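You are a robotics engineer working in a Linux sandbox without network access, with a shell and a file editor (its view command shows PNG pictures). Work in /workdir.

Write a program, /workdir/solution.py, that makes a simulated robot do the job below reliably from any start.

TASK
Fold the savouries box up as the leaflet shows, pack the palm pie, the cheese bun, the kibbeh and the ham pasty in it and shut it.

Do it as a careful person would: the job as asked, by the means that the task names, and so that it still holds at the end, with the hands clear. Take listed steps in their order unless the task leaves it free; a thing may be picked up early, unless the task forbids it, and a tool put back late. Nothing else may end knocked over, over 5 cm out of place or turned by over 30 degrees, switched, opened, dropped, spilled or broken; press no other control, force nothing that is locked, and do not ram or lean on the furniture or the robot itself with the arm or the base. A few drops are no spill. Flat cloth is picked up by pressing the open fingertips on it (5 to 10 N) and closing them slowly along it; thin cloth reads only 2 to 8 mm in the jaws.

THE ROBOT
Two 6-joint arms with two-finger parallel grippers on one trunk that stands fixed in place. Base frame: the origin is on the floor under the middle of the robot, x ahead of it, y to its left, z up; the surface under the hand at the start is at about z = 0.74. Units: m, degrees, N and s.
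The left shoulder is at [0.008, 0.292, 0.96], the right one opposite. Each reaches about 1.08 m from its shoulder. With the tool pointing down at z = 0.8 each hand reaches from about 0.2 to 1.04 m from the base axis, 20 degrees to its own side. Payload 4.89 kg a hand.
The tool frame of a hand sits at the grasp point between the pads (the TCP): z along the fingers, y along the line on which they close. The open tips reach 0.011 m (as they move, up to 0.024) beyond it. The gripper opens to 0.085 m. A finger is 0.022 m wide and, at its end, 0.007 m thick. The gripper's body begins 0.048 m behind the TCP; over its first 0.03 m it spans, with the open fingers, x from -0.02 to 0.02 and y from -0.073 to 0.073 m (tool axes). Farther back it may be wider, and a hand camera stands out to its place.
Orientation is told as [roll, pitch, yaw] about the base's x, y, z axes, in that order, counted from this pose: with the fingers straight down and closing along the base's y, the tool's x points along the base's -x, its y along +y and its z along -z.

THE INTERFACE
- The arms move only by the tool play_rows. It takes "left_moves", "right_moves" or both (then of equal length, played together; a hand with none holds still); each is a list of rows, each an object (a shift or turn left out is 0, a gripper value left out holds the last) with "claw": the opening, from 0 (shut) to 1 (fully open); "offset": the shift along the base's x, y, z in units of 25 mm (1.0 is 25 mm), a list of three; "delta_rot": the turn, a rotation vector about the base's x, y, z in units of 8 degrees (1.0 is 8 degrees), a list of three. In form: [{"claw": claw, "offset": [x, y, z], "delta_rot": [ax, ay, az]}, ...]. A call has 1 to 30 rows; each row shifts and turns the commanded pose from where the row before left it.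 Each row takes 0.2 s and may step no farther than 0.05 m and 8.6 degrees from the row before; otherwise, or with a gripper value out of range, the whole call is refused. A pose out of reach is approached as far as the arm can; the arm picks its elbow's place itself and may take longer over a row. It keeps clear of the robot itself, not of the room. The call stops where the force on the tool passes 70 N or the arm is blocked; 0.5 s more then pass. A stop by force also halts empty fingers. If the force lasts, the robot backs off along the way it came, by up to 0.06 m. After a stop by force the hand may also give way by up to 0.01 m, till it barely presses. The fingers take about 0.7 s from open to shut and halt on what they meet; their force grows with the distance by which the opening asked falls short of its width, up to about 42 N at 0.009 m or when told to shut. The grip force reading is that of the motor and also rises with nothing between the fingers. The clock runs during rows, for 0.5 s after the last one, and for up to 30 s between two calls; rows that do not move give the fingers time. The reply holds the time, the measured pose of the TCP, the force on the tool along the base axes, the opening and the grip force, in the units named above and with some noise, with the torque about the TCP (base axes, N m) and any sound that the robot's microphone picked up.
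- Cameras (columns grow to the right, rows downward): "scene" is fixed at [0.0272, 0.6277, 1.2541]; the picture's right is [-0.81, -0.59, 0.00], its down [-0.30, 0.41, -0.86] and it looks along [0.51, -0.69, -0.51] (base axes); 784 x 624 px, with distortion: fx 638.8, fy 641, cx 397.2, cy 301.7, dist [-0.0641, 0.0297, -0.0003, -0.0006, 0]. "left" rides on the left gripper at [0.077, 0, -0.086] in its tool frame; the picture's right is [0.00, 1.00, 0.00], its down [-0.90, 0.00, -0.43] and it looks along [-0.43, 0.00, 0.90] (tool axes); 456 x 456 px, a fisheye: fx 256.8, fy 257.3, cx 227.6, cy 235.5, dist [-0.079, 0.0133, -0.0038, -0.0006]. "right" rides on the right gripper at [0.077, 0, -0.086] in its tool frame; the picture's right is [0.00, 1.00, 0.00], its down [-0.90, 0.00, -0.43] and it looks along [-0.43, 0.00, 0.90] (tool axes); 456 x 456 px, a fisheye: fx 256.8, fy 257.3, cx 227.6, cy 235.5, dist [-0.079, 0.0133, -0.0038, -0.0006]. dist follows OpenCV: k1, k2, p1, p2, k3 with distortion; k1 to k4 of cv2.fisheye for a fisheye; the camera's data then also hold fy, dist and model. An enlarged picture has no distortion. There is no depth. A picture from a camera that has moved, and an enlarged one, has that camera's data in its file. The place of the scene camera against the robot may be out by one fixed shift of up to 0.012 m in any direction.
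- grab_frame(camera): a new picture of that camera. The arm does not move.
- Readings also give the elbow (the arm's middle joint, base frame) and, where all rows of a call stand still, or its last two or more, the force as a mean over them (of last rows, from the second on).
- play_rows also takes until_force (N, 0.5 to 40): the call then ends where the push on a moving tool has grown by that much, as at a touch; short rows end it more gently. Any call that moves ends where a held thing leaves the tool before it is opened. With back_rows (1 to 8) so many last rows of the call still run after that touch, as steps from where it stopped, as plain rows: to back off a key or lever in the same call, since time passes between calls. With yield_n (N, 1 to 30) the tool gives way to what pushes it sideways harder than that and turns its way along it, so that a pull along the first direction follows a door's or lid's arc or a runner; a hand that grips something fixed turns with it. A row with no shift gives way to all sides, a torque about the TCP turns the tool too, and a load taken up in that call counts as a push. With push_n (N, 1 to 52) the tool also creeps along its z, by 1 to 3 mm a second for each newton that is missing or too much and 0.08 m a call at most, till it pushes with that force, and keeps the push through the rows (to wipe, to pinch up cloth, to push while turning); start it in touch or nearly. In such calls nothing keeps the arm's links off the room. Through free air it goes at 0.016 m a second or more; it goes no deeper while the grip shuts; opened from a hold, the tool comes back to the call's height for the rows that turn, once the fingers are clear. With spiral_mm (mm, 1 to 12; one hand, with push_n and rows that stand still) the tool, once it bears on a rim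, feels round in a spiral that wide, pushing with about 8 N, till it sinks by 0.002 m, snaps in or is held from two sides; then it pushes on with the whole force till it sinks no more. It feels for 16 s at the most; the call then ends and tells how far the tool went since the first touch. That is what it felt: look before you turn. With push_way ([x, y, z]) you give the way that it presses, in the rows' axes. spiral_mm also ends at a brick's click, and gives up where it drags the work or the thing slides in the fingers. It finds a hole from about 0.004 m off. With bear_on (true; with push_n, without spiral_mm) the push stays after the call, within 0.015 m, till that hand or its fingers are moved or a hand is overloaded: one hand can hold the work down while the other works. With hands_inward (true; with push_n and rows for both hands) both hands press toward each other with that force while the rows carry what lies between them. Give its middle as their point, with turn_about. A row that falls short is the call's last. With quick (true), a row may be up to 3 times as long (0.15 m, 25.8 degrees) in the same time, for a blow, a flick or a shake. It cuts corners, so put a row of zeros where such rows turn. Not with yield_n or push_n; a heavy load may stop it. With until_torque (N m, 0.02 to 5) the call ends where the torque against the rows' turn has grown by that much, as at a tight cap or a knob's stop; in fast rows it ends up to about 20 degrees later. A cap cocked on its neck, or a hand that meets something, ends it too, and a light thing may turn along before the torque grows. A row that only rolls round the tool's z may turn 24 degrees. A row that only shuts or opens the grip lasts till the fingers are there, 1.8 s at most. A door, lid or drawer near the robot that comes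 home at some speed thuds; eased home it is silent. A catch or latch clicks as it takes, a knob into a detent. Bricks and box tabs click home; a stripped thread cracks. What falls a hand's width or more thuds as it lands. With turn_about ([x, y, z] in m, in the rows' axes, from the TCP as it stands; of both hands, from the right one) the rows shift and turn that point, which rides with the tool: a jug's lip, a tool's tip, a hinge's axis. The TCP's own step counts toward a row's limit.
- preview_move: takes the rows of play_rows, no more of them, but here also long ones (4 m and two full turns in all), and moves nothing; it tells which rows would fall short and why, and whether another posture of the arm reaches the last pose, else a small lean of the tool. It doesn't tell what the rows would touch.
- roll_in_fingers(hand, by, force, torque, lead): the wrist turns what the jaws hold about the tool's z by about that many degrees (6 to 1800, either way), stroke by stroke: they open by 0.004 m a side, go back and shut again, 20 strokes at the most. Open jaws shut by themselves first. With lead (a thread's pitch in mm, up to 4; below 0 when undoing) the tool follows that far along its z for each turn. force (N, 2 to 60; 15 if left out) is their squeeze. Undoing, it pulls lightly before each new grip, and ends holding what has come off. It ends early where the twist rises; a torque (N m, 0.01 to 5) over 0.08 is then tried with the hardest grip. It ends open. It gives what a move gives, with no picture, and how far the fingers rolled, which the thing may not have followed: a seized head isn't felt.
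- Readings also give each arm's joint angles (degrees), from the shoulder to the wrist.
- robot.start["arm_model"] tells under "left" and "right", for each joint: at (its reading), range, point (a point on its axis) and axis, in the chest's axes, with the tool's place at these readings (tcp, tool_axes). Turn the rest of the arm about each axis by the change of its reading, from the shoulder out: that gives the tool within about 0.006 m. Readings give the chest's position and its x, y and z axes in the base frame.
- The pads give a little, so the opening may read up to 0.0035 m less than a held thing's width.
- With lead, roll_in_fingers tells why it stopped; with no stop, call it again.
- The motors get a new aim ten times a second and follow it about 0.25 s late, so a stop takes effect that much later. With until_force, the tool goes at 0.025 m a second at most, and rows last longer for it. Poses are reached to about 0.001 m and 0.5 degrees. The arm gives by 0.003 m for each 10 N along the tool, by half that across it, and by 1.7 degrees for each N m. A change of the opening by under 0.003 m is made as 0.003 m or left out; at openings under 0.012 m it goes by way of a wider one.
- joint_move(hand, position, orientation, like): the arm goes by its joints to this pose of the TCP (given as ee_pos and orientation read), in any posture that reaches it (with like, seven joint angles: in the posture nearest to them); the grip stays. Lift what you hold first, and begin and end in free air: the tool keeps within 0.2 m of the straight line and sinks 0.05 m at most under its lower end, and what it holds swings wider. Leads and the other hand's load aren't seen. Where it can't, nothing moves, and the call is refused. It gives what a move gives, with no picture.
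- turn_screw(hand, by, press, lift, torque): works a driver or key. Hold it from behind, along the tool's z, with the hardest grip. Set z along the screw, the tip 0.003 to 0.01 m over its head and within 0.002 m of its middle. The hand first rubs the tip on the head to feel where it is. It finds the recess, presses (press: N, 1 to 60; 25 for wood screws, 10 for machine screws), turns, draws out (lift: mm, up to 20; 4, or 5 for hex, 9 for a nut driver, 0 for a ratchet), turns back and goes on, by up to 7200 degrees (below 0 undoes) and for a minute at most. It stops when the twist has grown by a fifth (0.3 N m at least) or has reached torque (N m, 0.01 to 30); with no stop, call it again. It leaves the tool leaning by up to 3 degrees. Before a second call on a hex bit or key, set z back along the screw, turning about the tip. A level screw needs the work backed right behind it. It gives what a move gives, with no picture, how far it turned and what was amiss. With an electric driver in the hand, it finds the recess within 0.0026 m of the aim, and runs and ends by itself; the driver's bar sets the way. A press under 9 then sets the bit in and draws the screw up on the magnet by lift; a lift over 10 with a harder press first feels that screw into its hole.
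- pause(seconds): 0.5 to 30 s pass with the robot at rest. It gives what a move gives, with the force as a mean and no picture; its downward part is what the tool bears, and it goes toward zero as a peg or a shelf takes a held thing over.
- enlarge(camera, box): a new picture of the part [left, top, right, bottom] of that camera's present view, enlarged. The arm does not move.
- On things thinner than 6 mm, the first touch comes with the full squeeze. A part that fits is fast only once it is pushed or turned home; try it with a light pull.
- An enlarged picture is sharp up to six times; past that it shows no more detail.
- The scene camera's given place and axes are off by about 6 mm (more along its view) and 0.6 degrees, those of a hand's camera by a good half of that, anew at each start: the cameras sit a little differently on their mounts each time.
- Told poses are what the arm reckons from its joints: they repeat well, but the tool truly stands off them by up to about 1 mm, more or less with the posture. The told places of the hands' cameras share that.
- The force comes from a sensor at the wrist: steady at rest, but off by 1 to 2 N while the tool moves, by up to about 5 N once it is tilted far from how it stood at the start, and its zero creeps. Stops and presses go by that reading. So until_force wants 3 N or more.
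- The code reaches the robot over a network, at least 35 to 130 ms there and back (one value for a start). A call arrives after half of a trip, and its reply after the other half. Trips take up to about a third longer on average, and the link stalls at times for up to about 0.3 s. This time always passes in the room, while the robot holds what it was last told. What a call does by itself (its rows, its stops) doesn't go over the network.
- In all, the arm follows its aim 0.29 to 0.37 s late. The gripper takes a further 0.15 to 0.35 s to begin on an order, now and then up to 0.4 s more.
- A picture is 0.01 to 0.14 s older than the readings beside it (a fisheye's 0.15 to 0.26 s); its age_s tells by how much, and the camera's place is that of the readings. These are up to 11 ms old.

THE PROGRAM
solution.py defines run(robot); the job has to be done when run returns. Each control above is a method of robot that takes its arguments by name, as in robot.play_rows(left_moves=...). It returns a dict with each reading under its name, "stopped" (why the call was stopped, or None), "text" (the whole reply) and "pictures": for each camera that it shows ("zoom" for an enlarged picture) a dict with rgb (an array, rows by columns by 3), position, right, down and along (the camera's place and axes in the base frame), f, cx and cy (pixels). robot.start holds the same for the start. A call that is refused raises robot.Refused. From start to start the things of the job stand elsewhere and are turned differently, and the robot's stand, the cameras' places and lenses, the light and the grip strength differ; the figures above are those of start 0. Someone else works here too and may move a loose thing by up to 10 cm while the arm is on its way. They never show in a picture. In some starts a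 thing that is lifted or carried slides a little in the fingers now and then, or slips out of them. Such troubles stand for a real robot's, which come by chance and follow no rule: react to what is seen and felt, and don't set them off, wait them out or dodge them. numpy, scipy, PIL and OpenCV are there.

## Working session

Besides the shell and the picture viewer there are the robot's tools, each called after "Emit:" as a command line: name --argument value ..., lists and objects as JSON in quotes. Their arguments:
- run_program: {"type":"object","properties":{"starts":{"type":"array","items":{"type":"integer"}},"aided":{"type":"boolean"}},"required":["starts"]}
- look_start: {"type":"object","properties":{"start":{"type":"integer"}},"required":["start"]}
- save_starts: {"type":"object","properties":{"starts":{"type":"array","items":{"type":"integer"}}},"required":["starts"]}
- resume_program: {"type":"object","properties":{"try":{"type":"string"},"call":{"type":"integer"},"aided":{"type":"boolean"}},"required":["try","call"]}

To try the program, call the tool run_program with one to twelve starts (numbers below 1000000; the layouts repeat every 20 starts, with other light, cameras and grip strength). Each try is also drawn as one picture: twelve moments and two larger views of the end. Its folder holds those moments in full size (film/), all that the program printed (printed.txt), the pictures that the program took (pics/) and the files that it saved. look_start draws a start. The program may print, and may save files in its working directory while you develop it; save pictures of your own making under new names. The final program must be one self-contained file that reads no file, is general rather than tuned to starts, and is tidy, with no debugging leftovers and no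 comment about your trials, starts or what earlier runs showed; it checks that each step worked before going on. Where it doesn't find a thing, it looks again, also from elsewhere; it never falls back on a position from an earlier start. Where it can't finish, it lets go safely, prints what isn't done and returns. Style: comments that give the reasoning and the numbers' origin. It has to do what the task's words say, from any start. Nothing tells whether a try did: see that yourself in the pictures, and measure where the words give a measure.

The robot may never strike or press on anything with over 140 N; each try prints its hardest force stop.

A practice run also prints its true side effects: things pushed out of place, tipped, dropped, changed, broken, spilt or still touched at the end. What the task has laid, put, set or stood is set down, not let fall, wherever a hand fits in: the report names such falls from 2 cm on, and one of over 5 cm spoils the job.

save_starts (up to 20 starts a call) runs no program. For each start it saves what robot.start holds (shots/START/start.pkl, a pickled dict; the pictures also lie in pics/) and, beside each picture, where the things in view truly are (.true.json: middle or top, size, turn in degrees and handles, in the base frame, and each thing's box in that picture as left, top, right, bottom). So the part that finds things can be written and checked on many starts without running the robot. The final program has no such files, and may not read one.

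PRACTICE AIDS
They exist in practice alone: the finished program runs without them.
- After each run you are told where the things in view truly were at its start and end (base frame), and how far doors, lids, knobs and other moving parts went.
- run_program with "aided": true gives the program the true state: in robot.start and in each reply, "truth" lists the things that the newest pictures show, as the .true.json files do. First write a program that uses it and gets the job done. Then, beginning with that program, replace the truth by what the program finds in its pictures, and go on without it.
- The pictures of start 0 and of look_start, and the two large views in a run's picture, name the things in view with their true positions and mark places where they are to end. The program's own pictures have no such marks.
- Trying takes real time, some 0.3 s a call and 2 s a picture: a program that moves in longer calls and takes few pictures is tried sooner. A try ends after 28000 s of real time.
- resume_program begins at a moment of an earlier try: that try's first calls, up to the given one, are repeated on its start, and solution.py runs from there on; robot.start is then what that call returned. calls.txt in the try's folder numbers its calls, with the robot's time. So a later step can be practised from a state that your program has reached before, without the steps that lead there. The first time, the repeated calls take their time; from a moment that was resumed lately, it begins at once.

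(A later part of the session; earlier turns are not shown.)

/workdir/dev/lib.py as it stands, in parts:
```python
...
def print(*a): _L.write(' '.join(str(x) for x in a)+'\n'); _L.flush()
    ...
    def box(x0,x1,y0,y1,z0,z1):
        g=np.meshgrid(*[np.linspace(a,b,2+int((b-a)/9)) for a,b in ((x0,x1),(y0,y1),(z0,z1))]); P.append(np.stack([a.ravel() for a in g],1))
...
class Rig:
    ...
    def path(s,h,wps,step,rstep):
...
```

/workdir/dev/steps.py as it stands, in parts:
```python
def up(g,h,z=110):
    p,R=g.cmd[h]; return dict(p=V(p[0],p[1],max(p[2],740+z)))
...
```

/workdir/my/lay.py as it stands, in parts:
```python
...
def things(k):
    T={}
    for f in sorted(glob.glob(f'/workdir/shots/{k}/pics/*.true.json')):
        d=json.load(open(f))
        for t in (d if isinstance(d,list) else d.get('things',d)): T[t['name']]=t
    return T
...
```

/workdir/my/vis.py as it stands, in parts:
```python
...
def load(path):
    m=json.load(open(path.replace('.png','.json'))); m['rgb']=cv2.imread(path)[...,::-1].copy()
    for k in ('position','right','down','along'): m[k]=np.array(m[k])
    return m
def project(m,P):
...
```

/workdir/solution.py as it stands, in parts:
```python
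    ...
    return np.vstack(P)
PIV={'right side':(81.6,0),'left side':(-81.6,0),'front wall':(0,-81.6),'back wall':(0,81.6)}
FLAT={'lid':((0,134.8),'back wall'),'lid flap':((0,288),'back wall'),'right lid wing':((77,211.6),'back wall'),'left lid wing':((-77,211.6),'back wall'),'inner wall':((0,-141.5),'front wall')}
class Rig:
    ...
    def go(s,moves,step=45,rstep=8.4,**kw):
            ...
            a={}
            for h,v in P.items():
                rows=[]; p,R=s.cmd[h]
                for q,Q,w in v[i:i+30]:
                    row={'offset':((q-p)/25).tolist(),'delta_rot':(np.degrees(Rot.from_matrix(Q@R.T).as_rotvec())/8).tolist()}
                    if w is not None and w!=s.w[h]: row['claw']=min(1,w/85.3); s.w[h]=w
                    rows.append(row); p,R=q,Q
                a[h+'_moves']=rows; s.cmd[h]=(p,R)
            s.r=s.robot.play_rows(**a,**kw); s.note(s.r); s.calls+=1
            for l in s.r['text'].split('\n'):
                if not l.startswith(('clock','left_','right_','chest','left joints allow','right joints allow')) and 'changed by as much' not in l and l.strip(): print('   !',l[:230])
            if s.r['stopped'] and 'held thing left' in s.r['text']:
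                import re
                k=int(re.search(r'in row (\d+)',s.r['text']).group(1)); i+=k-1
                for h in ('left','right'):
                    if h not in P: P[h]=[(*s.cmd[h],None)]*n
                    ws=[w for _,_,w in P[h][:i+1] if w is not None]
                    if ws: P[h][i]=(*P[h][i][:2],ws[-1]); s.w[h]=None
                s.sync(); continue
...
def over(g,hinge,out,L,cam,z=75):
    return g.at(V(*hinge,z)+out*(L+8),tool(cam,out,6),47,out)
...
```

View /workdir/my/sheet.png

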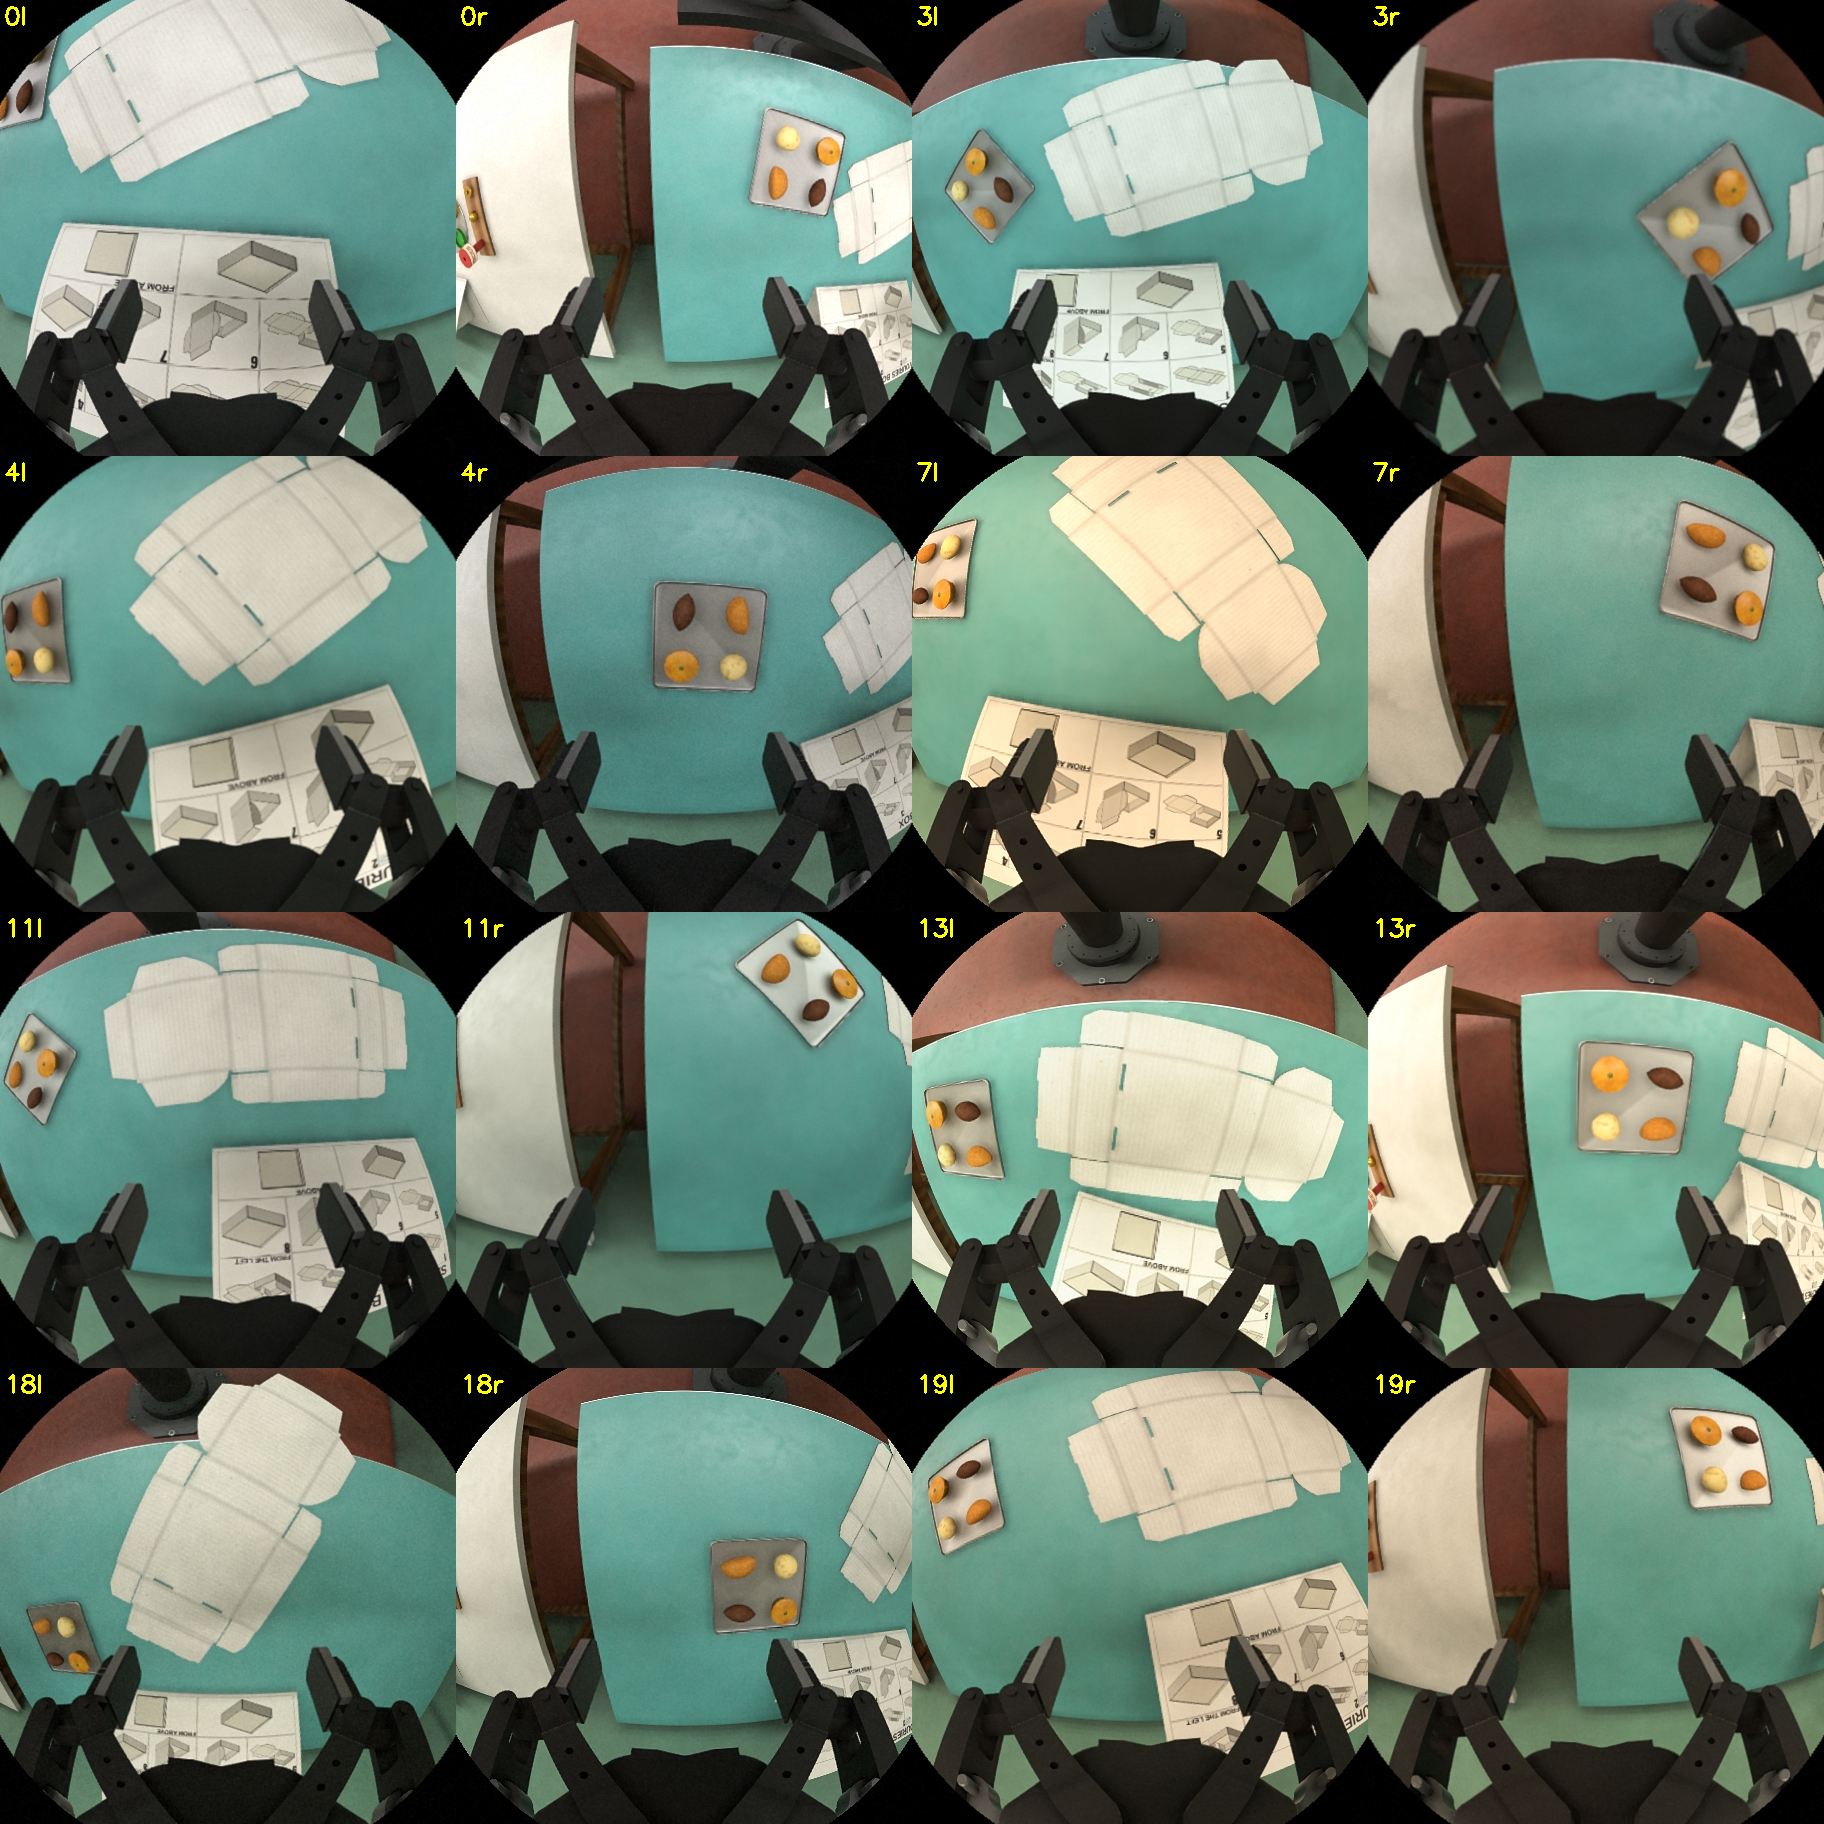

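```bash
cd /workdir && cat > my/col.py <<'E'
import sys,glob,numpy as np,cv2
sys.path.insert(0,'my'); from vis import *; from lay import *
for k in range(20):
    T=things(k); b=T['savouries box']; c=np.array(b['centre'][:2])*1000; out=f'{k:2d}'
    for h in ('scene','left','right'):
        m=load(glob.glob(f'shots/{k}/pics/*_{h}.png')[0]); im=m['rgb'].astype(float)
        t=np.log((im[...,1]+im[...,2]+20)/(2*im[...,0]+20)); br=im.mean(2)
        sel=(t>0.2)&(br>50); tt=t[sel]; hist,e=np.histogram(tt,np.arange(0.2,1.5,0.04)); 
        P=np.array([(x,y) for x in range(-70,71,20) for y in range(-180,300,20)])@R(b['yaw']).T+c
        uv=np.int32(project(m,np.c_[P/1000,np.full(len(P),.743)])); ok=(uv>30).all(1)&(uv<np.array(im.shape[1::-1])-30).all(1)
        cd=(np.median(t[uv[ok,1],uv[ok,0]]),np.median(br[uv[ok,1],uv[ok,0]])) if ok.sum()>4 else (np.nan,0)
        out+=f' | {h[0]} tab {np.percentile(tt,75):.2f} b{np.median(br[sel]):3.0f} card {cd[0]:5.2f} b{cd[1]:3.0f}'
    L=[t for n,t in T.items() if 'leaf' in n]
    print(out,L[0]['size'] if L else '')
E
python3 my/col.py; python3 -c "
import pickle
s=pickle.load(open('/workdir/shots/13/start.pkl','rb'))
print(s.keys()); print({k:(v if k!='rgb' else v.shape) for k,v in s['pictures']['left'].items()}); print(s['arm_model']['left'])"
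```

```text
 0 | s tab 0.43 b123 card -0.05 b202 | l tab 0.44 b136 card -0.03 b221 | r tab 0.41 b161 card -0.05 b245 [0.42, 0.193, 0.265]
 1 | s tab 0.52 b 96 card  0.04 b154 | l tab 0.45 b137 card -0.04 b219 | r tab 0.48 b103 card -0.03 b 83 [0.42, 0.193, 0.265]
 2 | s tab 0.41 b101 card -0.07 b161 | l tab 0.42 b110 card -0.07 b176 | r tab 0.38 b122 card   nan b  0 [0.42, 0.193, 0.265]
 3 | s tab 0.39 b113 card -0.10 b187 | l tab 0.51 b132 card  0.02 b218 | r tab 0.45 b118 card -0.03 b172 [0.42, 0.193, 0.265]
 4 | s tab 0.41 b138 card -0.07 b210 | l tab 0.43 b126 card -0.06 b198 | r tab 0.45 b123 card -0.04 b187 [0.42, 0.193, 0.265]
 5 | s tab 0.37 b127 card -0.12 b187 | l tab 0.42 b107 card -0.07 b177 | r tab 0.46 b139 card -0.03 b217 [0.42, 0.193, 0.265]
 6 | s tab 0.48 b113 card  0.01 b185 | l tab 0.33 b121 card -0.15 b198 | r tab 0.36 b118 card -0.13 b185 [0.42, 0.193, 0.265]
 7 | s tab 0.33 b124 card -0.14 b196 | l tab 0.27 b140 card -0.20 b221 | r tab 0.34 b127 card   nan b  0 [0.42, 0.193, 0.265]
 8 | s tab 0.38 b109 card -0.09 b188 | l tab 0.36 b115 card -0.12 b193 | r tab 0.38 b116 card -0.11 b200 [0.42, 0.193, 0.265]
 9 | s tab 0.41 b128 card -0.05 b201 | l tab 0.46 b163 card  0.00 b244 | r tab 0.44 b166 card -0.02 b251 
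10 | s tab 0.42 b114 card -0.06 b188 | l tab 0.40 b126 card -0.09 b205 | r tab 0.42 b140 card   nan b  0 [0.42, 0.193, 0.265]
11 | s tab 0.55 b115 card  0.07 b183 | l tab 0.45 b120 card -0.06 b191 | r tab 0.46 b119 card   nan b  0 [0.42, 0.193, 0.265]
12 | s tab 0.40 b138 card -0.08 b215 | l tab 0.44 b131 card -0.05 b207 | r tab 0.45 b131 card -0.05 b214 
13 | s tab 0.33 b130 card -0.14 b194 | l tab 0.36 b159 card -0.10 b217 | r tab 0.36 b149 card -0.14 b210 
14 | s tab 0.42 b120 card -0.07 b186 | l tab 0.46 b140 card -0.03 b220 | r tab 0.47 b113 card -0.04 b168 
15 | s tab 0.41 b112 card -0.08 b182 | l tab 0.39 b115 card -0.11 b190 | r tab 0.43 b109 card -0.06 b183 [0.42, 0.193, 0.265]
16 | s tab 0.46 b140 card -0.01 b216 | l tab 0.46 b155 card -0.01 b230 | r tab 0.46 b158 card -0.01 b232 
17 | s tab 0.35 b111 card -0.12 b179 | l tab 0.50 b130 card  0.01 b204 | r tab 0.39 b134 card -0.09 b207 [0.42, 0.193, 0.265]
18 | s tab 0.47 b110 card -0.02 b175 | l tab 0.43 b118 card -0.06 b194 | r tab 0.43 b134 card -0.07 b180 
19 | s tab 0.40 b137 card -0.07 b208 | l tab 0.34 b127 card -0.14 b202 | r tab 0.34 b127 card   nan b  0 [0.42, 0.193, 0.265]
dict_keys(['stopped', 'text', 'clock', 'left_ee_pos', 'left_orientation', 'left_force', 'left_moment', 'left_gripper_width', 'left_finger_force', 'left_joint angles', 'left_elbow', 'right_ee_pos', 'right_orientation', 'right_force', 'right_moment', 'right_gripper_width', 'right_finger_force', 'right_joint angles', 'right_elbow', 'chest position', 'chest axes', 'pictures', 'arm_model'])
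{'position': array([0.4673, 0.1452, 1.0624]), 'right': array([1.8e-03, 1.0e+00, 7.0e-04]), 'down': array([ 0.9029, -0.0019,  0.4298]), 'along': array([ 4.298e-01, -2.000e-04, -9.029e-01]), 'f': 256.8, 'cx': 227.6, 'cy': 235.5, 'fy': 257.3, 'dist': array([-0.079 ,  0.0133, -0.0038, -0.0006]), 'model': 'fisheye', 'age_s': 0.175, 'rgb': (456, 456, 3)}
{'at': [15.63, 10.29, 0.0, 102.65, 112.97, 90.02, 15.59], 'range': [[-170.0, 170.0], [-95.0, 112.0], [0.0, 0.0], [2.0, 164.0], [-66.0, 273.0], [-170.0, 170.0], [-175.0, 175.0]], 'point': [[0.06, 0.42, 0.0], [0.0228, 0.2871, 0.0], [0.0228, 0.2871, 0.0], [0.1312, 0.3928, 0.4182], [0.4789, 0.2956, 0.2654], [0.4447, 0.1733, 0.2654], [0.541, 0.1463, 0.1655]], 'axis': [[0.0, 0.0, -1.0], [0.2694, 0.963, 0.0], [0.0, 0.0, 0.0], [0.2694, 0.963, 0.0], [-0.2694, -0.963, 0.0], [0.963, -0.2694, 0.0006], [-0.0007, -0.0002, 1.0]], 'slides': [False, False, False, False, False, False, False], 'tcp': [0.5411, 0.1464, 0.0234], 'tool_axes': [[-1.0, 0.0007, -0.0007], [0.0007, 1.0, 0.0002], [0.0007, 0.0002, -1.0]]}
```

```bash
mkdir -p /workdir/src && cd /workdir && cat > src/a_head.py <<'E'
"""Fold the savouries box, pack the four savouries in it and shut it.

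Lengths are in mm, angles in degrees and forces in N. Work on the box is given in the box frame:
its origin is on the table under the middle of the base, +y points to the lid and +z up.
"""
import re
from dataclasses import dataclass, field, replace

import cv2
import numpy as np
from scipy.spatial.transform import Rotation

X, Y, Z = np.eye(3)
TABLE = 740.0  # height of the table top, from the task
HANDS = ('left', 'right')


class Trouble(Exception):
    """A step did not go as it should."""


def vec(*values):
    return np.array(values, float)


def cs(angle):
    return np.cos(np.radians(angle)), np.sin(np.radians(angle))


def turn(axis, angle):
    """Matrix of a turn about a unit axis."""
    return Rotation.from_rotvec(axis * np.radians(angle)).as_matrix()


def wrap(angle):
    return (angle + 180) % 360 - 180


E
cat > src/b_box.py <<'E'
# ----------------------------------------------------------------------------------------------
# The box: stiff panels joined by creases. Sizes are measured on pictures of the flat blank.
# ----------------------------------------------------------------------------------------------

CARD = 3.0  # thickness; the creases bend about the middle of it
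HALF = 81.6  # from the middle of the base to the crease of each wall
WALL = 53.4  # from that crease to the top of a wall
EAR = 78.4  # y of the creases between the sides and their ears
LID_HALF, LID_START, LID_END = 77.0, 134.8, 288.0


@dataclass
class Panel:
    parent: str
    crease: np.ndarray  # a point on its crease
    out: np.ndarray  # the way it points from there when flat
    outline: np.ndarray


def make_panels():
    def panel(parent, crease, out, outline):
        return Panel(parent, vec(*crease, CARD / 2), out, np.array(outline, float))

    def both(half):
        return half + [(-x, y) for x, y in reversed(half)]

    panels = {
        'base': panel('', (0, 0), Y, both([(HALF, -HALF), (HALF, HALF)])),
        'front wall': panel('base', (0, -HALF), -Y, both([(82.5, -134.6), (82.5, -HALF)])),
        'wall top': panel('front wall', (0, -134.6), -Y, both([(79, -141.5), (82.5, -134.6)])),
        'inner wall': panel('wall top', (0, -141.5), -Y, both([(76, -193.5), (79, -141.5)])),
        'back wall': panel('base', (0, HALF), Y, both([(82.5, HALF), (82.5, LID_START)])),
        'lid': panel('back wall', (0, LID_START), Y, both([(77, LID_START), (77, LID_END)])),
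        'flap': panel('lid', (0, LID_END), Y, both([(73, LID_END), (63, 333)])),
    }
    side = [(HALF, -EAR), (135, -EAR), (135, EAR), (HALF, EAR)]
    ear = [(85, EAR), (135, EAR), (133, 117), (123, 137), (85, 137)]
    wing = [(77, 140), (92, 145), (110, 163), (125, 188), (125, 262), (77, 282)]
    for sx in (-1, 1):
        panels['side', sx] = panel('base', (HALF * sx, 0), X * sx, side * vec(sx, 1))
        panels['wing', sx] = panel('lid', (LID_HALF * sx, 0), X * sx, wing * vec(sx, 1))
        for sy in (-1, 1):
            panels['ear', sx, sy] = panel(('side', sx), (0, EAR * sy), Y * sy, ear * vec(sx, sy))
    return panels


PANELS = make_panels()


def rim(outline, pitch):
    """Evenly spread points along a polygon, with the outward normal at each (both in 3-D)."""
    following = np.roll(outline, -1, 0)
    sense = np.sign(np.sum(outline[:, 0] * following[:, 1] - outline[:, 1] * following[:, 0]))
    points, normals = [], []
    for a, b in zip(outline, following):
        length = np.linalg.norm(b - a)
        count = max(1, round(length / pitch))
        points += [vec(*(a + (b - a) * (i + 0.5) / count), 0) for i in range(count)]
        normals += [vec(b[1] - a[1], a[0] - b[0], 0) * sense / length] * count
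    return np.array(points), np.array(normals)


RIMS = {name: rim(panel.outline, 5) for name, panel in PANELS.items()}


@dataclass
class Box:
    """Where the box stands and how far each crease is bent (0 is flat)."""
    x: float
    y: float
    yaw: float
    bend: dict = field(default_factory=dict)

    @property
    def axes(self):
        return turn(Z, self.yaw)

    @property
    def origin(self):
        return vec(self.x, self.y, TABLE)

    def to_world(self, points):
        return self.origin + points @ self.axes.T

    def to_box(self, points):
        return (points - self.origin) @ self.axes

    def bent(self, bends):
        return replace(self, bend={**self.bend, **bends})

    def frames(self):
        """For each panel, the turn and shift that take its flat shape to where it is now."""
        frames = {'': (self.axes, self.origin)}
        for name, panel in PANELS.items():
            axes, shift = frames[panel.parent]
            if self.bend.get(name):
                fold = turn(np.cross(panel.out, Z), self.bend[name])
                axes, shift = axes @ fold, shift + axes @ (panel.crease - fold @ panel.crease)
            frames[name] = axes, shift
        return frames

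    def faces(self):
        """Both faces of every panel, as rings of points close enough to follow a lens's curve."""
        frames = self.frames()
        return [(RIMS[name][0] + Z * z) @ frames[name][0].T + frames[name][1]
                for name in PANELS for z in (0, CARD)]


E
cat > src/c_vision.py <<'E'
# ----------------------------------------------------------------------------------------------
# Seeing: the white card is told from the teal table by colour, and the model is laid on its edges.
# ----------------------------------------------------------------------------------------------

TEAL_STEP = 0.48  # log of (green + blue) / red is this much higher on the table than on the card
MOUNT_ERROR = {'scene': (6, 0.6), 'left': (3.5, 0.35), 'right': (3.5, 0.35)}  # from the task


class View:
    """A picture, its camera, and the correction of that camera's mount (shift and turn)."""

    def __init__(self, camera, picture, mount):
        self.camera, self.picture, self.mount = camera, picture, mount
        self.place = np.array(picture['position']) * 1000
        self.axes = np.stack([picture[k] for k in ('right', 'down', 'along')], 1)
        self.rgb = np.asarray(picture['rgb'], np.float32)
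        red, cyan = self.rgb[..., 0] + 10, self.rgb[..., 1:].mean(2) + 10
        ratio, light = np.log(cyan / red), self.rgb.mean(2)
        # The table fills much of any picture, so it gives the colour cast and the exposure.
        table = (ratio > 0.15) & (light > 50)
        if table.sum() < 500:
            table = light > 50
        level = np.percentile(ratio[table], 70)
        self.light = light / np.median(light[table])  # table 1, card 1.6, the hands under 0.5
        self.teal = (ratio - level) / TEAL_STEP + 1  # table 1, card 0, food and floor below
        # Linear in the pixel values, and zero on card in any shade: blur leaves its edges in place.
        self.tint = cyan - red * np.exp(level - TEAL_STEP)

    def project(self, points, mount=None):
        """Pixels of world points; those behind the lens or beyond its field come out far away."""
        mount = self.mount if mount is None else mount
        tilt = Rotation.from_rotvec(np.radians(mount[3:])).as_matrix()
        x, y, z = np.moveaxis(((points - self.place) @ self.axes - mount[:3]) @ tilt, -1, 0)
        k, off = self.picture['dist'], np.hypot(x, y) + 1e-9
        angle = np.minimum(np.arctan2(off, z), 1.2)
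        if self.picture['model'] == 'fisheye':
            scale = angle * np.polyval([*k[3::-1], 1], angle ** 2) / off
            u, v = x * scale, y * scale
        else:
            u, v = x / off * np.tan(angle), y / off * np.tan(angle)
            r2 = np.minimum(u * u + v * v, 1.5)
            scale = np.polyval([k[4], k[1], k[0], 1], r2)
            u, v = (u * scale + 2 * k[2] * u * v + k[3] * (r2 + 2 * u * u),
                    v * scale + 2 * k[3] * u * v + k[2] * (r2 + 2 * v * v))
        p = self.picture
        pixels = np.stack([p['f'] * u + p['cx'], p['fy'] * v + p['cy']], -1)
        return pixels * np.where(angle < 1.2, 1, 1)[..., None]

    def at(self, image, pixels):
        pixels = np.asarray(pixels, np.float32)
        return cv2.remap(image.astype(np.float32), pixels[..., 0], pixels[..., 1], cv2.INTER_LINEAR)

    def classes(self):
        """Masks of what looks like bare table and of what looks like card."""
        return (self.teal > 0.68) & (self.light > 0.5), (abs(self.teal) < 0.45) & (self.light > 0.7)

    def cover(self, rings):
        """Mask of the pixels covered by flat polygons."""
        mask = np.zeros(self.light.shape, np.uint8)
        pixels = np.int32(np.round(self.project(np.vstack(rings)) * 8))
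        for ring in np.split(pixels, np.cumsum([len(r) for r in rings])[:-1]):
            cv2.fillPoly(mask, [ring], 1, shift=3)
        return mask


def find_edges(view, box, reach):
    """Pair points on the model's silhouette with card-to-table edges up to `reach` pixels off.

    Gives the points (panel numbers and flat coordinates), the edges' pixels and their normals.
    """
    frames, found = box.frames(), []
    for number, name in enumerate(PANELS):
        axes, shift = frames[name]
        points, normals = RIMS[name]
        eye = (view.place - shift) @ axes
        for z, face in ((0, -Z), (CARD, Z)):
            # An edge is on a panel's silhouette if just one of the two faces it joins is seen.
            sight = eye - points - Z * z
            keep = (sight @ face > 0) != (np.sum(sight * normals, 1) > 0)
            flat, normal = points[keep] + Z * z, normals[keep]
            near = np.stack([flat, flat + np.cross(Z, normal), flat + normal + face], 1)
            found.append((np.full(len(flat), number), flat, near @ axes.T + shift))
    numbers, flat, near = map(np.concatenate, zip(*found))
    pixel, along, outward = np.moveaxis(view.project(near), 1, 0)
    normal = (along - pixel)[:, ::-1] * (1, -1)
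    normal *= np.sign(np.sum(normal * (outward - pixel), 1))[:, None]
    normal /= np.linalg.norm(normal, axis=1, keepdims=True) + 1e-9

    def profile(image, steps):
        return view.at(image, pixel[:, None] + normal[:, None] * steps[:, None])

    clear = profile(view.cover(box.faces()), vec(2, 3, 4.5)).max(1) < 0.5
    steps = np.arange(-reach - 3, reach + 3.1, 0.5)
    tint, teal, light = (profile(image, steps) for image in (view.tint, view.teal, view.light))
    inside, outside = slice(0, -12), slice(12, None)  # three pixels to either side of each place
    is_edge = ((teal[:, outside] > 0.65) & (teal[:, outside] - teal[:, inside] > 0.4)
               & (teal[:, inside] > -0.5) & (np.minimum(light[:, inside], light[:, outside]) > 0.5))
    rise = (tint[:, 8:-4] - tint[:, 4:-8]) * is_edge * (1 - 0.3 * abs(steps[6:-6]) / reach)
    best = rise.argmax(1)
    window = np.take_along_axis(tint, best[:, None] + np.arange(13), 1)
    low, high = window[:, :2].mean(1), window[:, -2:].mean(1)
    share = np.clip((window - low[:, None]) / np.maximum(high - low, 1)[:, None], 0, 1)
    offset = steps[best + 6] + (0.5 - share).sum(1) * 0.5
    good = clear & (rise.max(1) > 8) & (best > 0) & (best < rise.shape[1] - 1)
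    return numbers[good], flat[good], (pixel + normal * offset[:, None])[good], normal[good]


@dataclass
class Fit:
    box: Box
    edges: int  # how many edge points agree with it
    doubt: dict  # standard error of 'x', 'y', 'yaw' and of each crease that was left free


def fit_box(box, views, loose=(), calibrate=False, reaches=(10, 5, 3, 2)):
    """Move the model, and bend its `loose` creases, till its silhouette lies on the edges seen.

    With `calibrate` the cameras' mounts are corrected along with it: a blank of known size, seen
    with the hand turned several ways, fixes all six errors of a mount.
    """
    mounts = {view.camera: view.mount for view in views} if calibrate else {}
    names = ['x', 'y', 'yaw', *loose]
    start = vec(box.x, box.y, box.yaw, *(box.bend.get(n, 0) for n in loose), *np.zeros(6 * len(mounts)))
    spread = vec(30, 30, 10, *[15] * len(loose), *np.repeat([MOUNT_ERROR[c] for c in mounts], 3))
    values = vec(*start[:len(names)], *np.ravel(list(mounts.values())))

    def unpack(v):
        return (Box(*v[:3], {**box.bend, **dict(zip(loose, v[3:]))}),
                dict(zip(mounts, v[len(names):].reshape(-1, 6))))

    def misses(v, edges):
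        model, trial = unpack(v)
        frames = model.frames()
        axes, shifts = (np.array([frames[name][i] for name in PANELS]) for i in (0, 1))
        return np.concatenate([
            np.sum(normal * (view.project(np.einsum('nij,nj->ni', axes[n], flat) + shifts[n],
                                          trial.get(view.camera)) - pixel), 1)
            for view, (n, flat, pixel, normal) in zip(views, edges)])

    for reach in reaches:
        edges = [find_edges(view, unpack(values)[0], reach) for view in views]
        miss = misses(values, edges)
        slopes = np.stack([misses(values + step, edges) - miss for step in np.eye(len(values)) * 0.01], 1) * 100
        change = np.zeros(len(values))
        for _ in range(6):
            # Wrong pairs fade out. Neighbours share their errors, so each counts as 1.5 px.
            weight = 1 / (1 + ((miss + slopes @ change) / (reach / 3)) ** 2) ** 2 / 1.5 ** 2
            normal = slopes.T * weight @ slopes + np.diag(spread ** -2.0)
            change = -np.linalg.solve(normal, slopes.T @ (weight * miss) + (values - start) / spread ** 2)
        values += change
        for camera, mount in unpack(values)[1].items():
            mounts[camera][:] = mount
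    doubt = dict(zip(names, np.sqrt(np.diag(np.linalg.inv(normal)))))
    return Fit(unpack(values)[0], int(np.sum(abs(miss + slopes @ change) < 1)), doubt)


# A map of the table in cells of 4 mm, over all that the arms reach. Rows run along y.
CELL, CORNER = 4.0, vec(0, -800)
CELLS = np.stack([*np.meshgrid(np.arange(0, 1200, CELL), np.arange(-800, 1000, CELL)),
                  np.full((450, 300), TABLE)], -1)


def table_map(views):
    """For each cell, how many views show bare table there and how many something like card."""
    counts = np.zeros((2, *CELLS.shape[:2]), np.float32)
    for view in views:
        pixels = view.project(CELLS)
        counts += [view.at(mask, pixels) > 0.6 for mask in view.classes()]
    return counts


def match_shape(evidence, rings, yaws):
    """Where a flat shape best covers +1 on the map and has -1 round it: score (1 at best), x, y, yaw."""
    size = int(max(np.linalg.norm(ring[:, :2], axis=1).max() for ring in rings) / CELL) + 6
    padded = cv2.copyMakeBorder(np.float32(evidence), *[size] * 4, cv2.BORDER_CONSTANT)
    best = (-1, 0, 0, 0)
    for yaw in yaws:
        shape = np.zeros((2 * size + 1,) * 2, np.uint8)
        for ring in rings:
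            corners = ring[:, :2] @ turn(Z, yaw)[:2, :2].T / CELL + size
            cv2.fillPoly(shape, [np.int32(np.round(corners))], 1)
        kernel = np.ones((9, 9), np.uint8)
        within, around = shape - cv2.erode(shape, kernel), cv2.dilate(shape, kernel) - shape
        pattern = 0.15 * shape / shape.sum() + 0.35 * within / within.sum() - 0.5 * around / around.sum()
        _, score, _, cell = cv2.minMaxLoc(cv2.matchTemplate(padded, np.float32(pattern), cv2.TM_CCORR))
        best = max(best, (score, *(CORNER + vec(*cell) * CELL), yaw))
    return best


E
cat > my/t1.py <<'E'
import sys,pickle,time
exec(''.join(open(f'/workdir/src/{n}.py').read() for n in ('a_head','b_box','c_vision')))
sys.path.insert(0,'/workdir/my'); from lay import things
np.set_printoptions(precision=1,suppress=True,linewidth=200)
for k in range(20):
    s=pickle.load(open(f'/workdir/shots/{k}/start.pkl','rb')); b=things(k)['savouries box']; t0=time.time()
    V=[View(c,p,np.zeros(6)) for c,p in s['pictures'].items()]
    bare,card=table_map(V); E=(card-bare)/np.maximum(card+bare,1)
    sc,x,y,yaw=match_shape(E,Box(0,0,0).faces(),range(-180,180,4)); t1=time.time()
    f=fit_box(Box(x,y,yaw),V,calibrate=True,reaches=(12,8,4,2,2))
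    T=vec(b['centre'][0]*1000,b['centre'][1]*1000,b['yaw'])
    print(k,f'{sc:.2f}',vec(x,y,yaw)-T,vec(f.box.x,f.box.y,f.box.yaw)-T,f.edges,vec(*f.doubt.values()),*[v.mount for v in V if v.camera=='left'],f'{t1-t0:.1f} {time.time()-t1:.1f}')
E
python3 my/t1.py
```

```text
0 0.88 [-3.  4. -1.] [-1.4  2.4  0.1] 598 [2.7 2.6 0.2] [ 1.3 -1.   1.7  0.1 -0.   0.1] 0.4 0.1
1 0.80 [2. 5. 0.] [ 3.8 -1.2  0.4] 484 [2.8 2.8 0.3] [-0.1 -0.2  5.1 -0.2 -0.   0.3] 0.3 0.1
2 0.87 [-8.  3. -1.] [-6.1  4.4  0.2] 604 [2.7 2.9 0.2] [ 2.8 -3.1 -0.3  0.2  0.   0.1] 0.3 0.1
3 0.70 [ 1. -2.  1.] [-2.1  2.3 -0.3] 526 [2.8 2.7 0.2] [-0.1 -2.9  0.5  0.2 -0.  -0. ] 0.3 0.1
4 0.69 [  0. -11.  -1.] [-1.3 -2.5  0.4] 581 [2.9 2.6 0.2] [-0.4  3.   1.8 -0.2 -0.1 -0.2] 0.3 0.1
5 0.77 [4. 4. 1.] [-0.5  0.1 -0. ] 667 [2.9 2.6 0.2] [-2.   0.7 -1.6  0.1  0.1  0.1] 0.3 0.1
6 0.79 [1. 1. 0.] [-1.5 -2.6 -0.1] 625 [2.9 2.9 0.3] [ 1.2 -1.1  0.   0.1  0.2  0.1] 0.3 0.1
7 0.75 [-9. -5.  0.] [-2.8  0.5  0. ] 503 [2.8 3.  0.3] [-2.2 -1.4 -0.9 -0.1  0.1 -0.1] 0.3 0.1
8 0.86 [ 0. -5.  0.] [ 0.  -2.9 -0.7] 625 [2.8 2.8 0.2] [-2.4  0.1 -1.   0.   0.   0.2] 0.3 0.1
9 0.86 [ 1. -5.  1.] [-0.9 -0.5  0.1] 685 [2.6 2.6 0.2] [ 1.6  1.1 -3.7 -0.2  0.4  0.1] 0.3 0.1
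10 0.75 [-9. -7. -1.] [-2.2 -0.1  0.4] 573 [2.9 3.  0.3] [-0.8  1.1 -1.4  0.2  0.1 -0.1] 0.3 0.1
11 0.79 [-4.  1. -1.] [-5.9  1.   0.6] 542 [2.9 3.  0.3] [ 0.7 -0.5 -0.   0.  -0.2 -0.3] 0.3 0.1
12 0.82 [-2.  4.  0.] [-0.   1.1  0.1] 638 [2.8 2.9 0.2] [-0.1 -1.2 -4.4 -0.1  0.2  0.1] 0.3 0.1
13 0.66 [  8. -12.   1.] [ 7.1 -4.8 -0.1] 587 [2.6 2.5 0.2] [ -2.6   2.9 -12.1  -0.4  -0.2   0.1] 0.3 0.1
14 0.75 [ 2. -3.  1.] [-2.6 -0.5  0.4] 597 [2.7 2.6 0.2] [-0.4 -0.8  2.1  0.1  0.   0.2] 0.3 0.1
15 0.64 [ 2. -2.  0.] [-1.  -1.  -0.4] 642 [2.8 2.6 0.2] [ 1.   1.8 -1.2  0.   0.1 -0.1] 0.3 0.1
16 0.73 [ 3. -5.  2.] [1.6 1.8 0.1] 646 [2.6 2.6 0.2] [-0.7  0.4 -5.1 -0.1  0.3  0.2] 0.3 0.1
17 0.83 [ 1. -1.  1.] [-0.3  4.5  0.1] 567 [2.7 2.7 0.2] [ 2.1  0.2 -2.6  0.1  0.2  0.6] 0.3 0.1
18 0.55 [ 1.  0. -2.] [-2.  -1.  -0.6] 556 [2.9 2.7 0.2] [ 1.2 -0.1 -0.2  0.2  0.1  0. ] 0.3 0.1
19 0.53 [-1.  4.  1.] [-4.6 -1.8  0.5] 510 [3.2 3.1 0.3] [-2.3  2.  -4.9  0.2 -0.2 -0.1] 0.3 0.1
```

```bash
cd /workdir && python3 - <<'E'
import re
s=open('src/c_vision.py').read()
s=s.replace('''        pixels = np.stack([p['f'] * u + p['cx'], p['fy'] * v + p['cy']], -1)
        return pixels * np.where(angle < 1.2, 1, 1)[..., None]
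''','''        return np.stack([p['f'] * u + p['cx'], p['fy'] * v + p['cy']], -1)
''').replace('come out far away','fall off the picture')
open('src/c_vision.py','w').write(s)
E
cat > src/d_arms.py <<'E'
# ----------------------------------------------------------------------------------------------
# Moving: waypoints for the fingertips, played as rows.
# ----------------------------------------------------------------------------------------------

OPEN = 85.0
GIVE = 0.35  # mm that an arm gives for each newton, as measured at the fingertips
WORLD = Box(0, 0, 0)  # the base frame, raised to the table top
SIDE = {'left': 1, 'right': -1}


def tip_depth(width):
    """How far the fingertips reach past the TCP: they swing on links of 57 mm as they open."""
    return np.sqrt(57.15 ** 2 - (width / 2 - 5.5) ** 2) - 32.7


def tool(camera, toward=None, lean=0):
    """Axes of a hand that points down, with its camera to one side and its wrist leaning over."""
    axes = np.stack([camera, np.cross(-Z, camera), -Z], 1)
    return turn(np.cross(Z, toward), lean) @ axes if lean else axes


@dataclass
class Way:
    """A waypoint of the TCP. What is left out stays as it was, so Way() waits for a row."""
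    place: np.ndarray = None
    axes: np.ndarray = None
    width: float = None
    by: np.ndarray = None  # a shift from the waypoint before
    above: float = None  # rise to at least this height
    rows: int = 1  # take at least so many rows (of 0.2 s)
    step: float = 45.0  # and go at most so far in one


def tip_offset(axes, width, finger):
    side = 0 if finger is None else np.sign(finger @ axes[:, 1])
    return axes @ vec(0, side * width / 2, tip_depth(width))


def tip_at(point, axes, width, finger=None, **pace):
    """Put the tip of the pad on the side `finger` at a point; with no finger, the middle of both."""
    return Way(np.array(point, float) - tip_offset(axes, width, finger), axes, width, **pace)


def arm_posture(hand, place, axes):
    """Distance from shoulder to first wrist joint, and the last joint's angle, for world poses.

    From the arm model: the wrist centre is 242 up the tool, the arm's plane passes 134 beside the
    shoulder, and the first wrist joint lies 100 from the centre, square to the tool in that plane.
    """
    side, up = SIDE[hand], -axes[..., 2]
    wrist = place + 242 * up - vec(60, 420 * side, 960)
    radius = np.maximum(np.hypot(wrist[..., 0], wrist[..., 1]), 135)
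    plane = np.arctan2(wrist[..., 1], wrist[..., 0]) + side * np.arcsin(134 / radius)
    lean = np.arctan2(up[..., 0] * np.cos(plane) + up[..., 1] * np.sin(plane), up[..., 2])
    stretch = np.hypot(np.sqrt(radius ** 2 - 134 ** 2) - 100 * np.cos(lean), wrist[..., 2] + 100 * np.sin(lean))
    return stretch, wrap(np.degrees(np.arctan2(-axes[..., 1, 0], -axes[..., 0, 0]) - plane))


class Arms:
    """Both arms, with the aim that each was last given and the newest readings."""

    def __init__(self, robot):
        self.robot, self.readings = robot, robot.start
        self.aims = {hand: self.pose(hand) for hand in HANDS}
        self.widths = dict.fromkeys(HANDS)

    def pose(self, hand):
        angles = Rotation.from_euler('xyz', self.readings[hand + '_orientation'], degrees=True)
        return np.array(self.readings[hand + '_ee_pos']) * 1000, angles.as_matrix() @ tool(-X)

    def opening(self, hand):
        return self.readings[hand + '_gripper_width'] * 1000

    def squeeze(self, hand):
        return self.readings[hand + '_finger_force']

    def force(self, hand, frame):
        return np.array(self.readings[hand + '_force']) @ frame.axes

    def tip(self, hand, frame, finger=None):
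        place, axes = self.pose(hand)
        return frame.to_box(place) + tip_offset(frame.axes.T @ axes, self.opening(hand), finger)

    def path(self, hand, ways, frame):
        """The aim (place, axes, width) for each row along the waypoints."""
        (place, axes), width, path = self.aims[hand], self.widths[hand], []
        for way in ways:
            goal = place.copy() if way.place is None else frame.to_world(way.place)
            if way.by is not None:
                goal += frame.axes @ way.by
            if way.above is not None:
                goal[2] = max(goal[2], TABLE + way.above)
            goal_axes = axes if way.axes is None else frame.axes @ way.axes
            width = width if way.width is None else way.width
            # Of the two ways round, take the one that keeps the last joint within its range.
            spin = wrap(np.degrees(np.angle((goal_axes[:2, 0] @ (1, 1j)) / (axes[:2, 0] @ (1, 1j)))))
            twist = arm_posture(hand, goal, goal_axes)[1] - arm_posture(hand, place, axes)[1]
            spin += 360 * round((twist - spin) / 360)
            tilt = Rotation.from_matrix((turn(Z, spin) @ axes).T @ goal_axes).as_rotvec()
            degrees = abs(spin) + np.degrees(np.linalg.norm(tilt))
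            rows = int(np.ceil(max(way.rows, np.linalg.norm(goal - place) / way.step, degrees / 8.4) - 1e-6))
            for share in np.arange(1, rows + 1) / rows:
                between = turn(Z, spin * share) @ axes @ Rotation.from_rotvec(tilt * share).as_matrix()
                path.append((place + (goal - place) * share, between, width))
            place, axes = goal, goal_axes
        return path

    def play(self, paths, **options):
        """One call of play_rows; gives the number of rows that were done."""
        moves = {}
        for hand, path in paths.items():
            rows = moves[hand + '_moves'] = []
            for place, axes, width in path:
                before, before_axes = self.aims[hand]
                change = Rotation.from_matrix(axes @ before_axes.T).as_rotvec()
                rows.append({'offset': list((place - before) / 25), 'delta_rot': list(np.degrees(change) / 8)})
                if width is not None and width != self.widths[hand]:
                    rows[-1]['claw'] = min(1.0, width / 85.3)
                self.aims[hand], self.widths[hand] = (place, axes), width
        try:
            self.readings = self.robot.play_rows(**moves, **options)
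        except self.robot.Refused as refusal:
            self.forget_aims()
            raise Trouble(f'the robot refused a move ({refusal})') from refusal
        if self.readings['stopped'] or 'out of reach' in self.readings['text']:
            self.forget_aims()

    def forget_aims(self):
        """After a stop the robot goes on from where the hands are, not from where they were sent."""
        self.aims = {hand: self.pose(hand) for hand in HANDS}
        self.widths = dict.fromkeys(HANDS)

    def move(self, ways, frame):
        """Play waypoints for one hand or for both together; gives all that the robot replied."""
        paths = {hand: self.path(hand, ways.get(hand) or [Way()], frame) for hand in HANDS}
        length = max(map(len, paths.values()))
        paths = {hand: path + path[-1:] * (length - len(path)) for hand, path in paths.items()}
        done, replies, restarts = 0, '', 0
        while done < length:
            self.play({hand: path[done:done + 30] for hand, path in paths.items()})
            text = self.readings['text']
            replies += text
            if 'held thing left' in text and restarts < 6:
                # Card that springs off the fingers counts as a lost load, and does no harm.
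                done += int(re.search(r'in row (\d+)', text).group(1)) - 1
                restarts += 1
            elif self.readings['stopped'] or 'out of reach' in text:
                raise Trouble(f"a move fell short ({self.readings['stopped'] or 'out of reach'})")
            else:
                done += 30
        return replies


E
cat > src/e_tmp.py <<'E'
class Job:
    def __init__(self, robot):
        self.robot, self.arms = robot, Arms(robot)
        self.mounts = {camera: np.zeros(6) for camera in MOUNT_ERROR}

    def look(self, *cameras):
        return [View(c, self.robot.grab_frame(camera=c)['pictures'][c], self.mounts[c]) for c in cameras]

    def survey(self):
        views = [View(c, p, self.mounts[c]) for c, p in self.robot.start['pictures'].items()]
        bare, card = table_map(views)
        score, *pose = match_shape((card - bare) / np.maximum(card + bare, 1), WORLD.faces(), range(-180, 180, 4))
        self.box = Box(*pose)
        x, y, _ = self.box.to_world(vec(0, 70, 0))
        views = []
        for i,(swing, ahead, apart, high) in enumerate(((0, 0, 130, 250), (80, -20, 110, 200), (150, -40, 150, 230))):
            self.arms.move({hand: [Way(above=high), Way(vec(max(x, 440) + ahead, y - 40 + side * apart, high), tool(turn(Z, -side * swing) @ -X), OPEN), Way(rows=2)]
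                            for hand, side in SIDE.items()}, WORLD)
            views += self.look('left', 'right')
        views += self.look('scene')
        self.box = fit_box(self.box, views, calibrate=True, reaches=(12, 8, 4, 2, 2)).box
        log('fit', self.box, self.mounts); truth(self)

def run(robot):
    Job(robot).survey()
E
cat > src/z_trace.py <<'E'
# ---- development only
np.set_printoptions(precision=1,suppress=True,linewidth=200)
_L=open('log.txt','w')
def log(*a): _L.write(' '.join(str(x) for x in a)+'\n'); _L.flush()
class _Spy:
    def __init__(s,robot): s._r=robot; s.T={}; s.fresh=set(); s.calls=0; s.shown={}; s.Refused=robot.Refused; s.start=robot.start; s.note(robot.start)
    def note(s,r):
        s.fresh=set()
        for t in r.get('truth') or []:
            n=t['name'].replace('savouries box ',''); s.T[n]=t; s.fresh.add(n)
    def __getattr__(s,n):
        f=getattr(s._r,n)
        def call(**k):
            r=f(**k); s.calls+=1; s.note(r)
            if n=='play_rows':
                for l in r['text'].split('\n'):
                    if not l.startswith(('clock','left_','right_','chest','left joints allow','right joints allow')) and 'changed by as much' not in l and l.strip(): log('   !',l[:200])
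            return r
        return call
    def truebox(s):
        PIV={'right side':(81.6,0),'left side':(-81.6,0),'front wall':(0,-81.6),'back wall':(0,81.6)}
        FLAT={'lid':(0,134.8),'lid flap':(0,288),'right lid wing':(77,211.6),'left lid wing':(-77,211.6),'inner wall':(0,-141.5)}
        b=s.T['savouries box']; A=[(0,0)]; P=[b['centre'][:2]]
        for n,q in PIV.items():
            if n in s.fresh: A.append(q); P.append(s.T[n]['pivot'][:2])
        for n,q in FLAT.items():
            if n in s.fresh and s.T[n]['pivot'][2]<0.7425: A.append(q); P.append(s.T[n]['pivot'][:2])
        A=np.array(A,float)@[1,1j]; P=np.array(P)@[1000,1000j]
        r=np.vdot(A-A.mean(),P-P.mean())+3000*np.exp(1j*np.radians(b['yaw'])); r/=abs(r); c=P.mean()-r*A.mean()
        return Box(c.real,c.imag,np.degrees(np.angle(r)))
def truth(job):
    b=job.robot.truebox(); log('true',round(b.x,2),round(b.y,2),round(b.yaw,2),'err',b.to_box(job.box.origin)[:2],round(wrap(job.box.yaw-b.yaw),2))
_run=run
def run(robot): _run(_Spy(robot))
E
cat > mk.sh <<'E'
#!/bin/sh
cd /workdir; : > solution.py; for n in "$@"; do cat src/$n*.py >> solution.py; done; python3 -m py_compile solution.py
E
chmod +x mk.sh; ./mk.sh a b c d e_tmp z
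```

```text
(no output)
```

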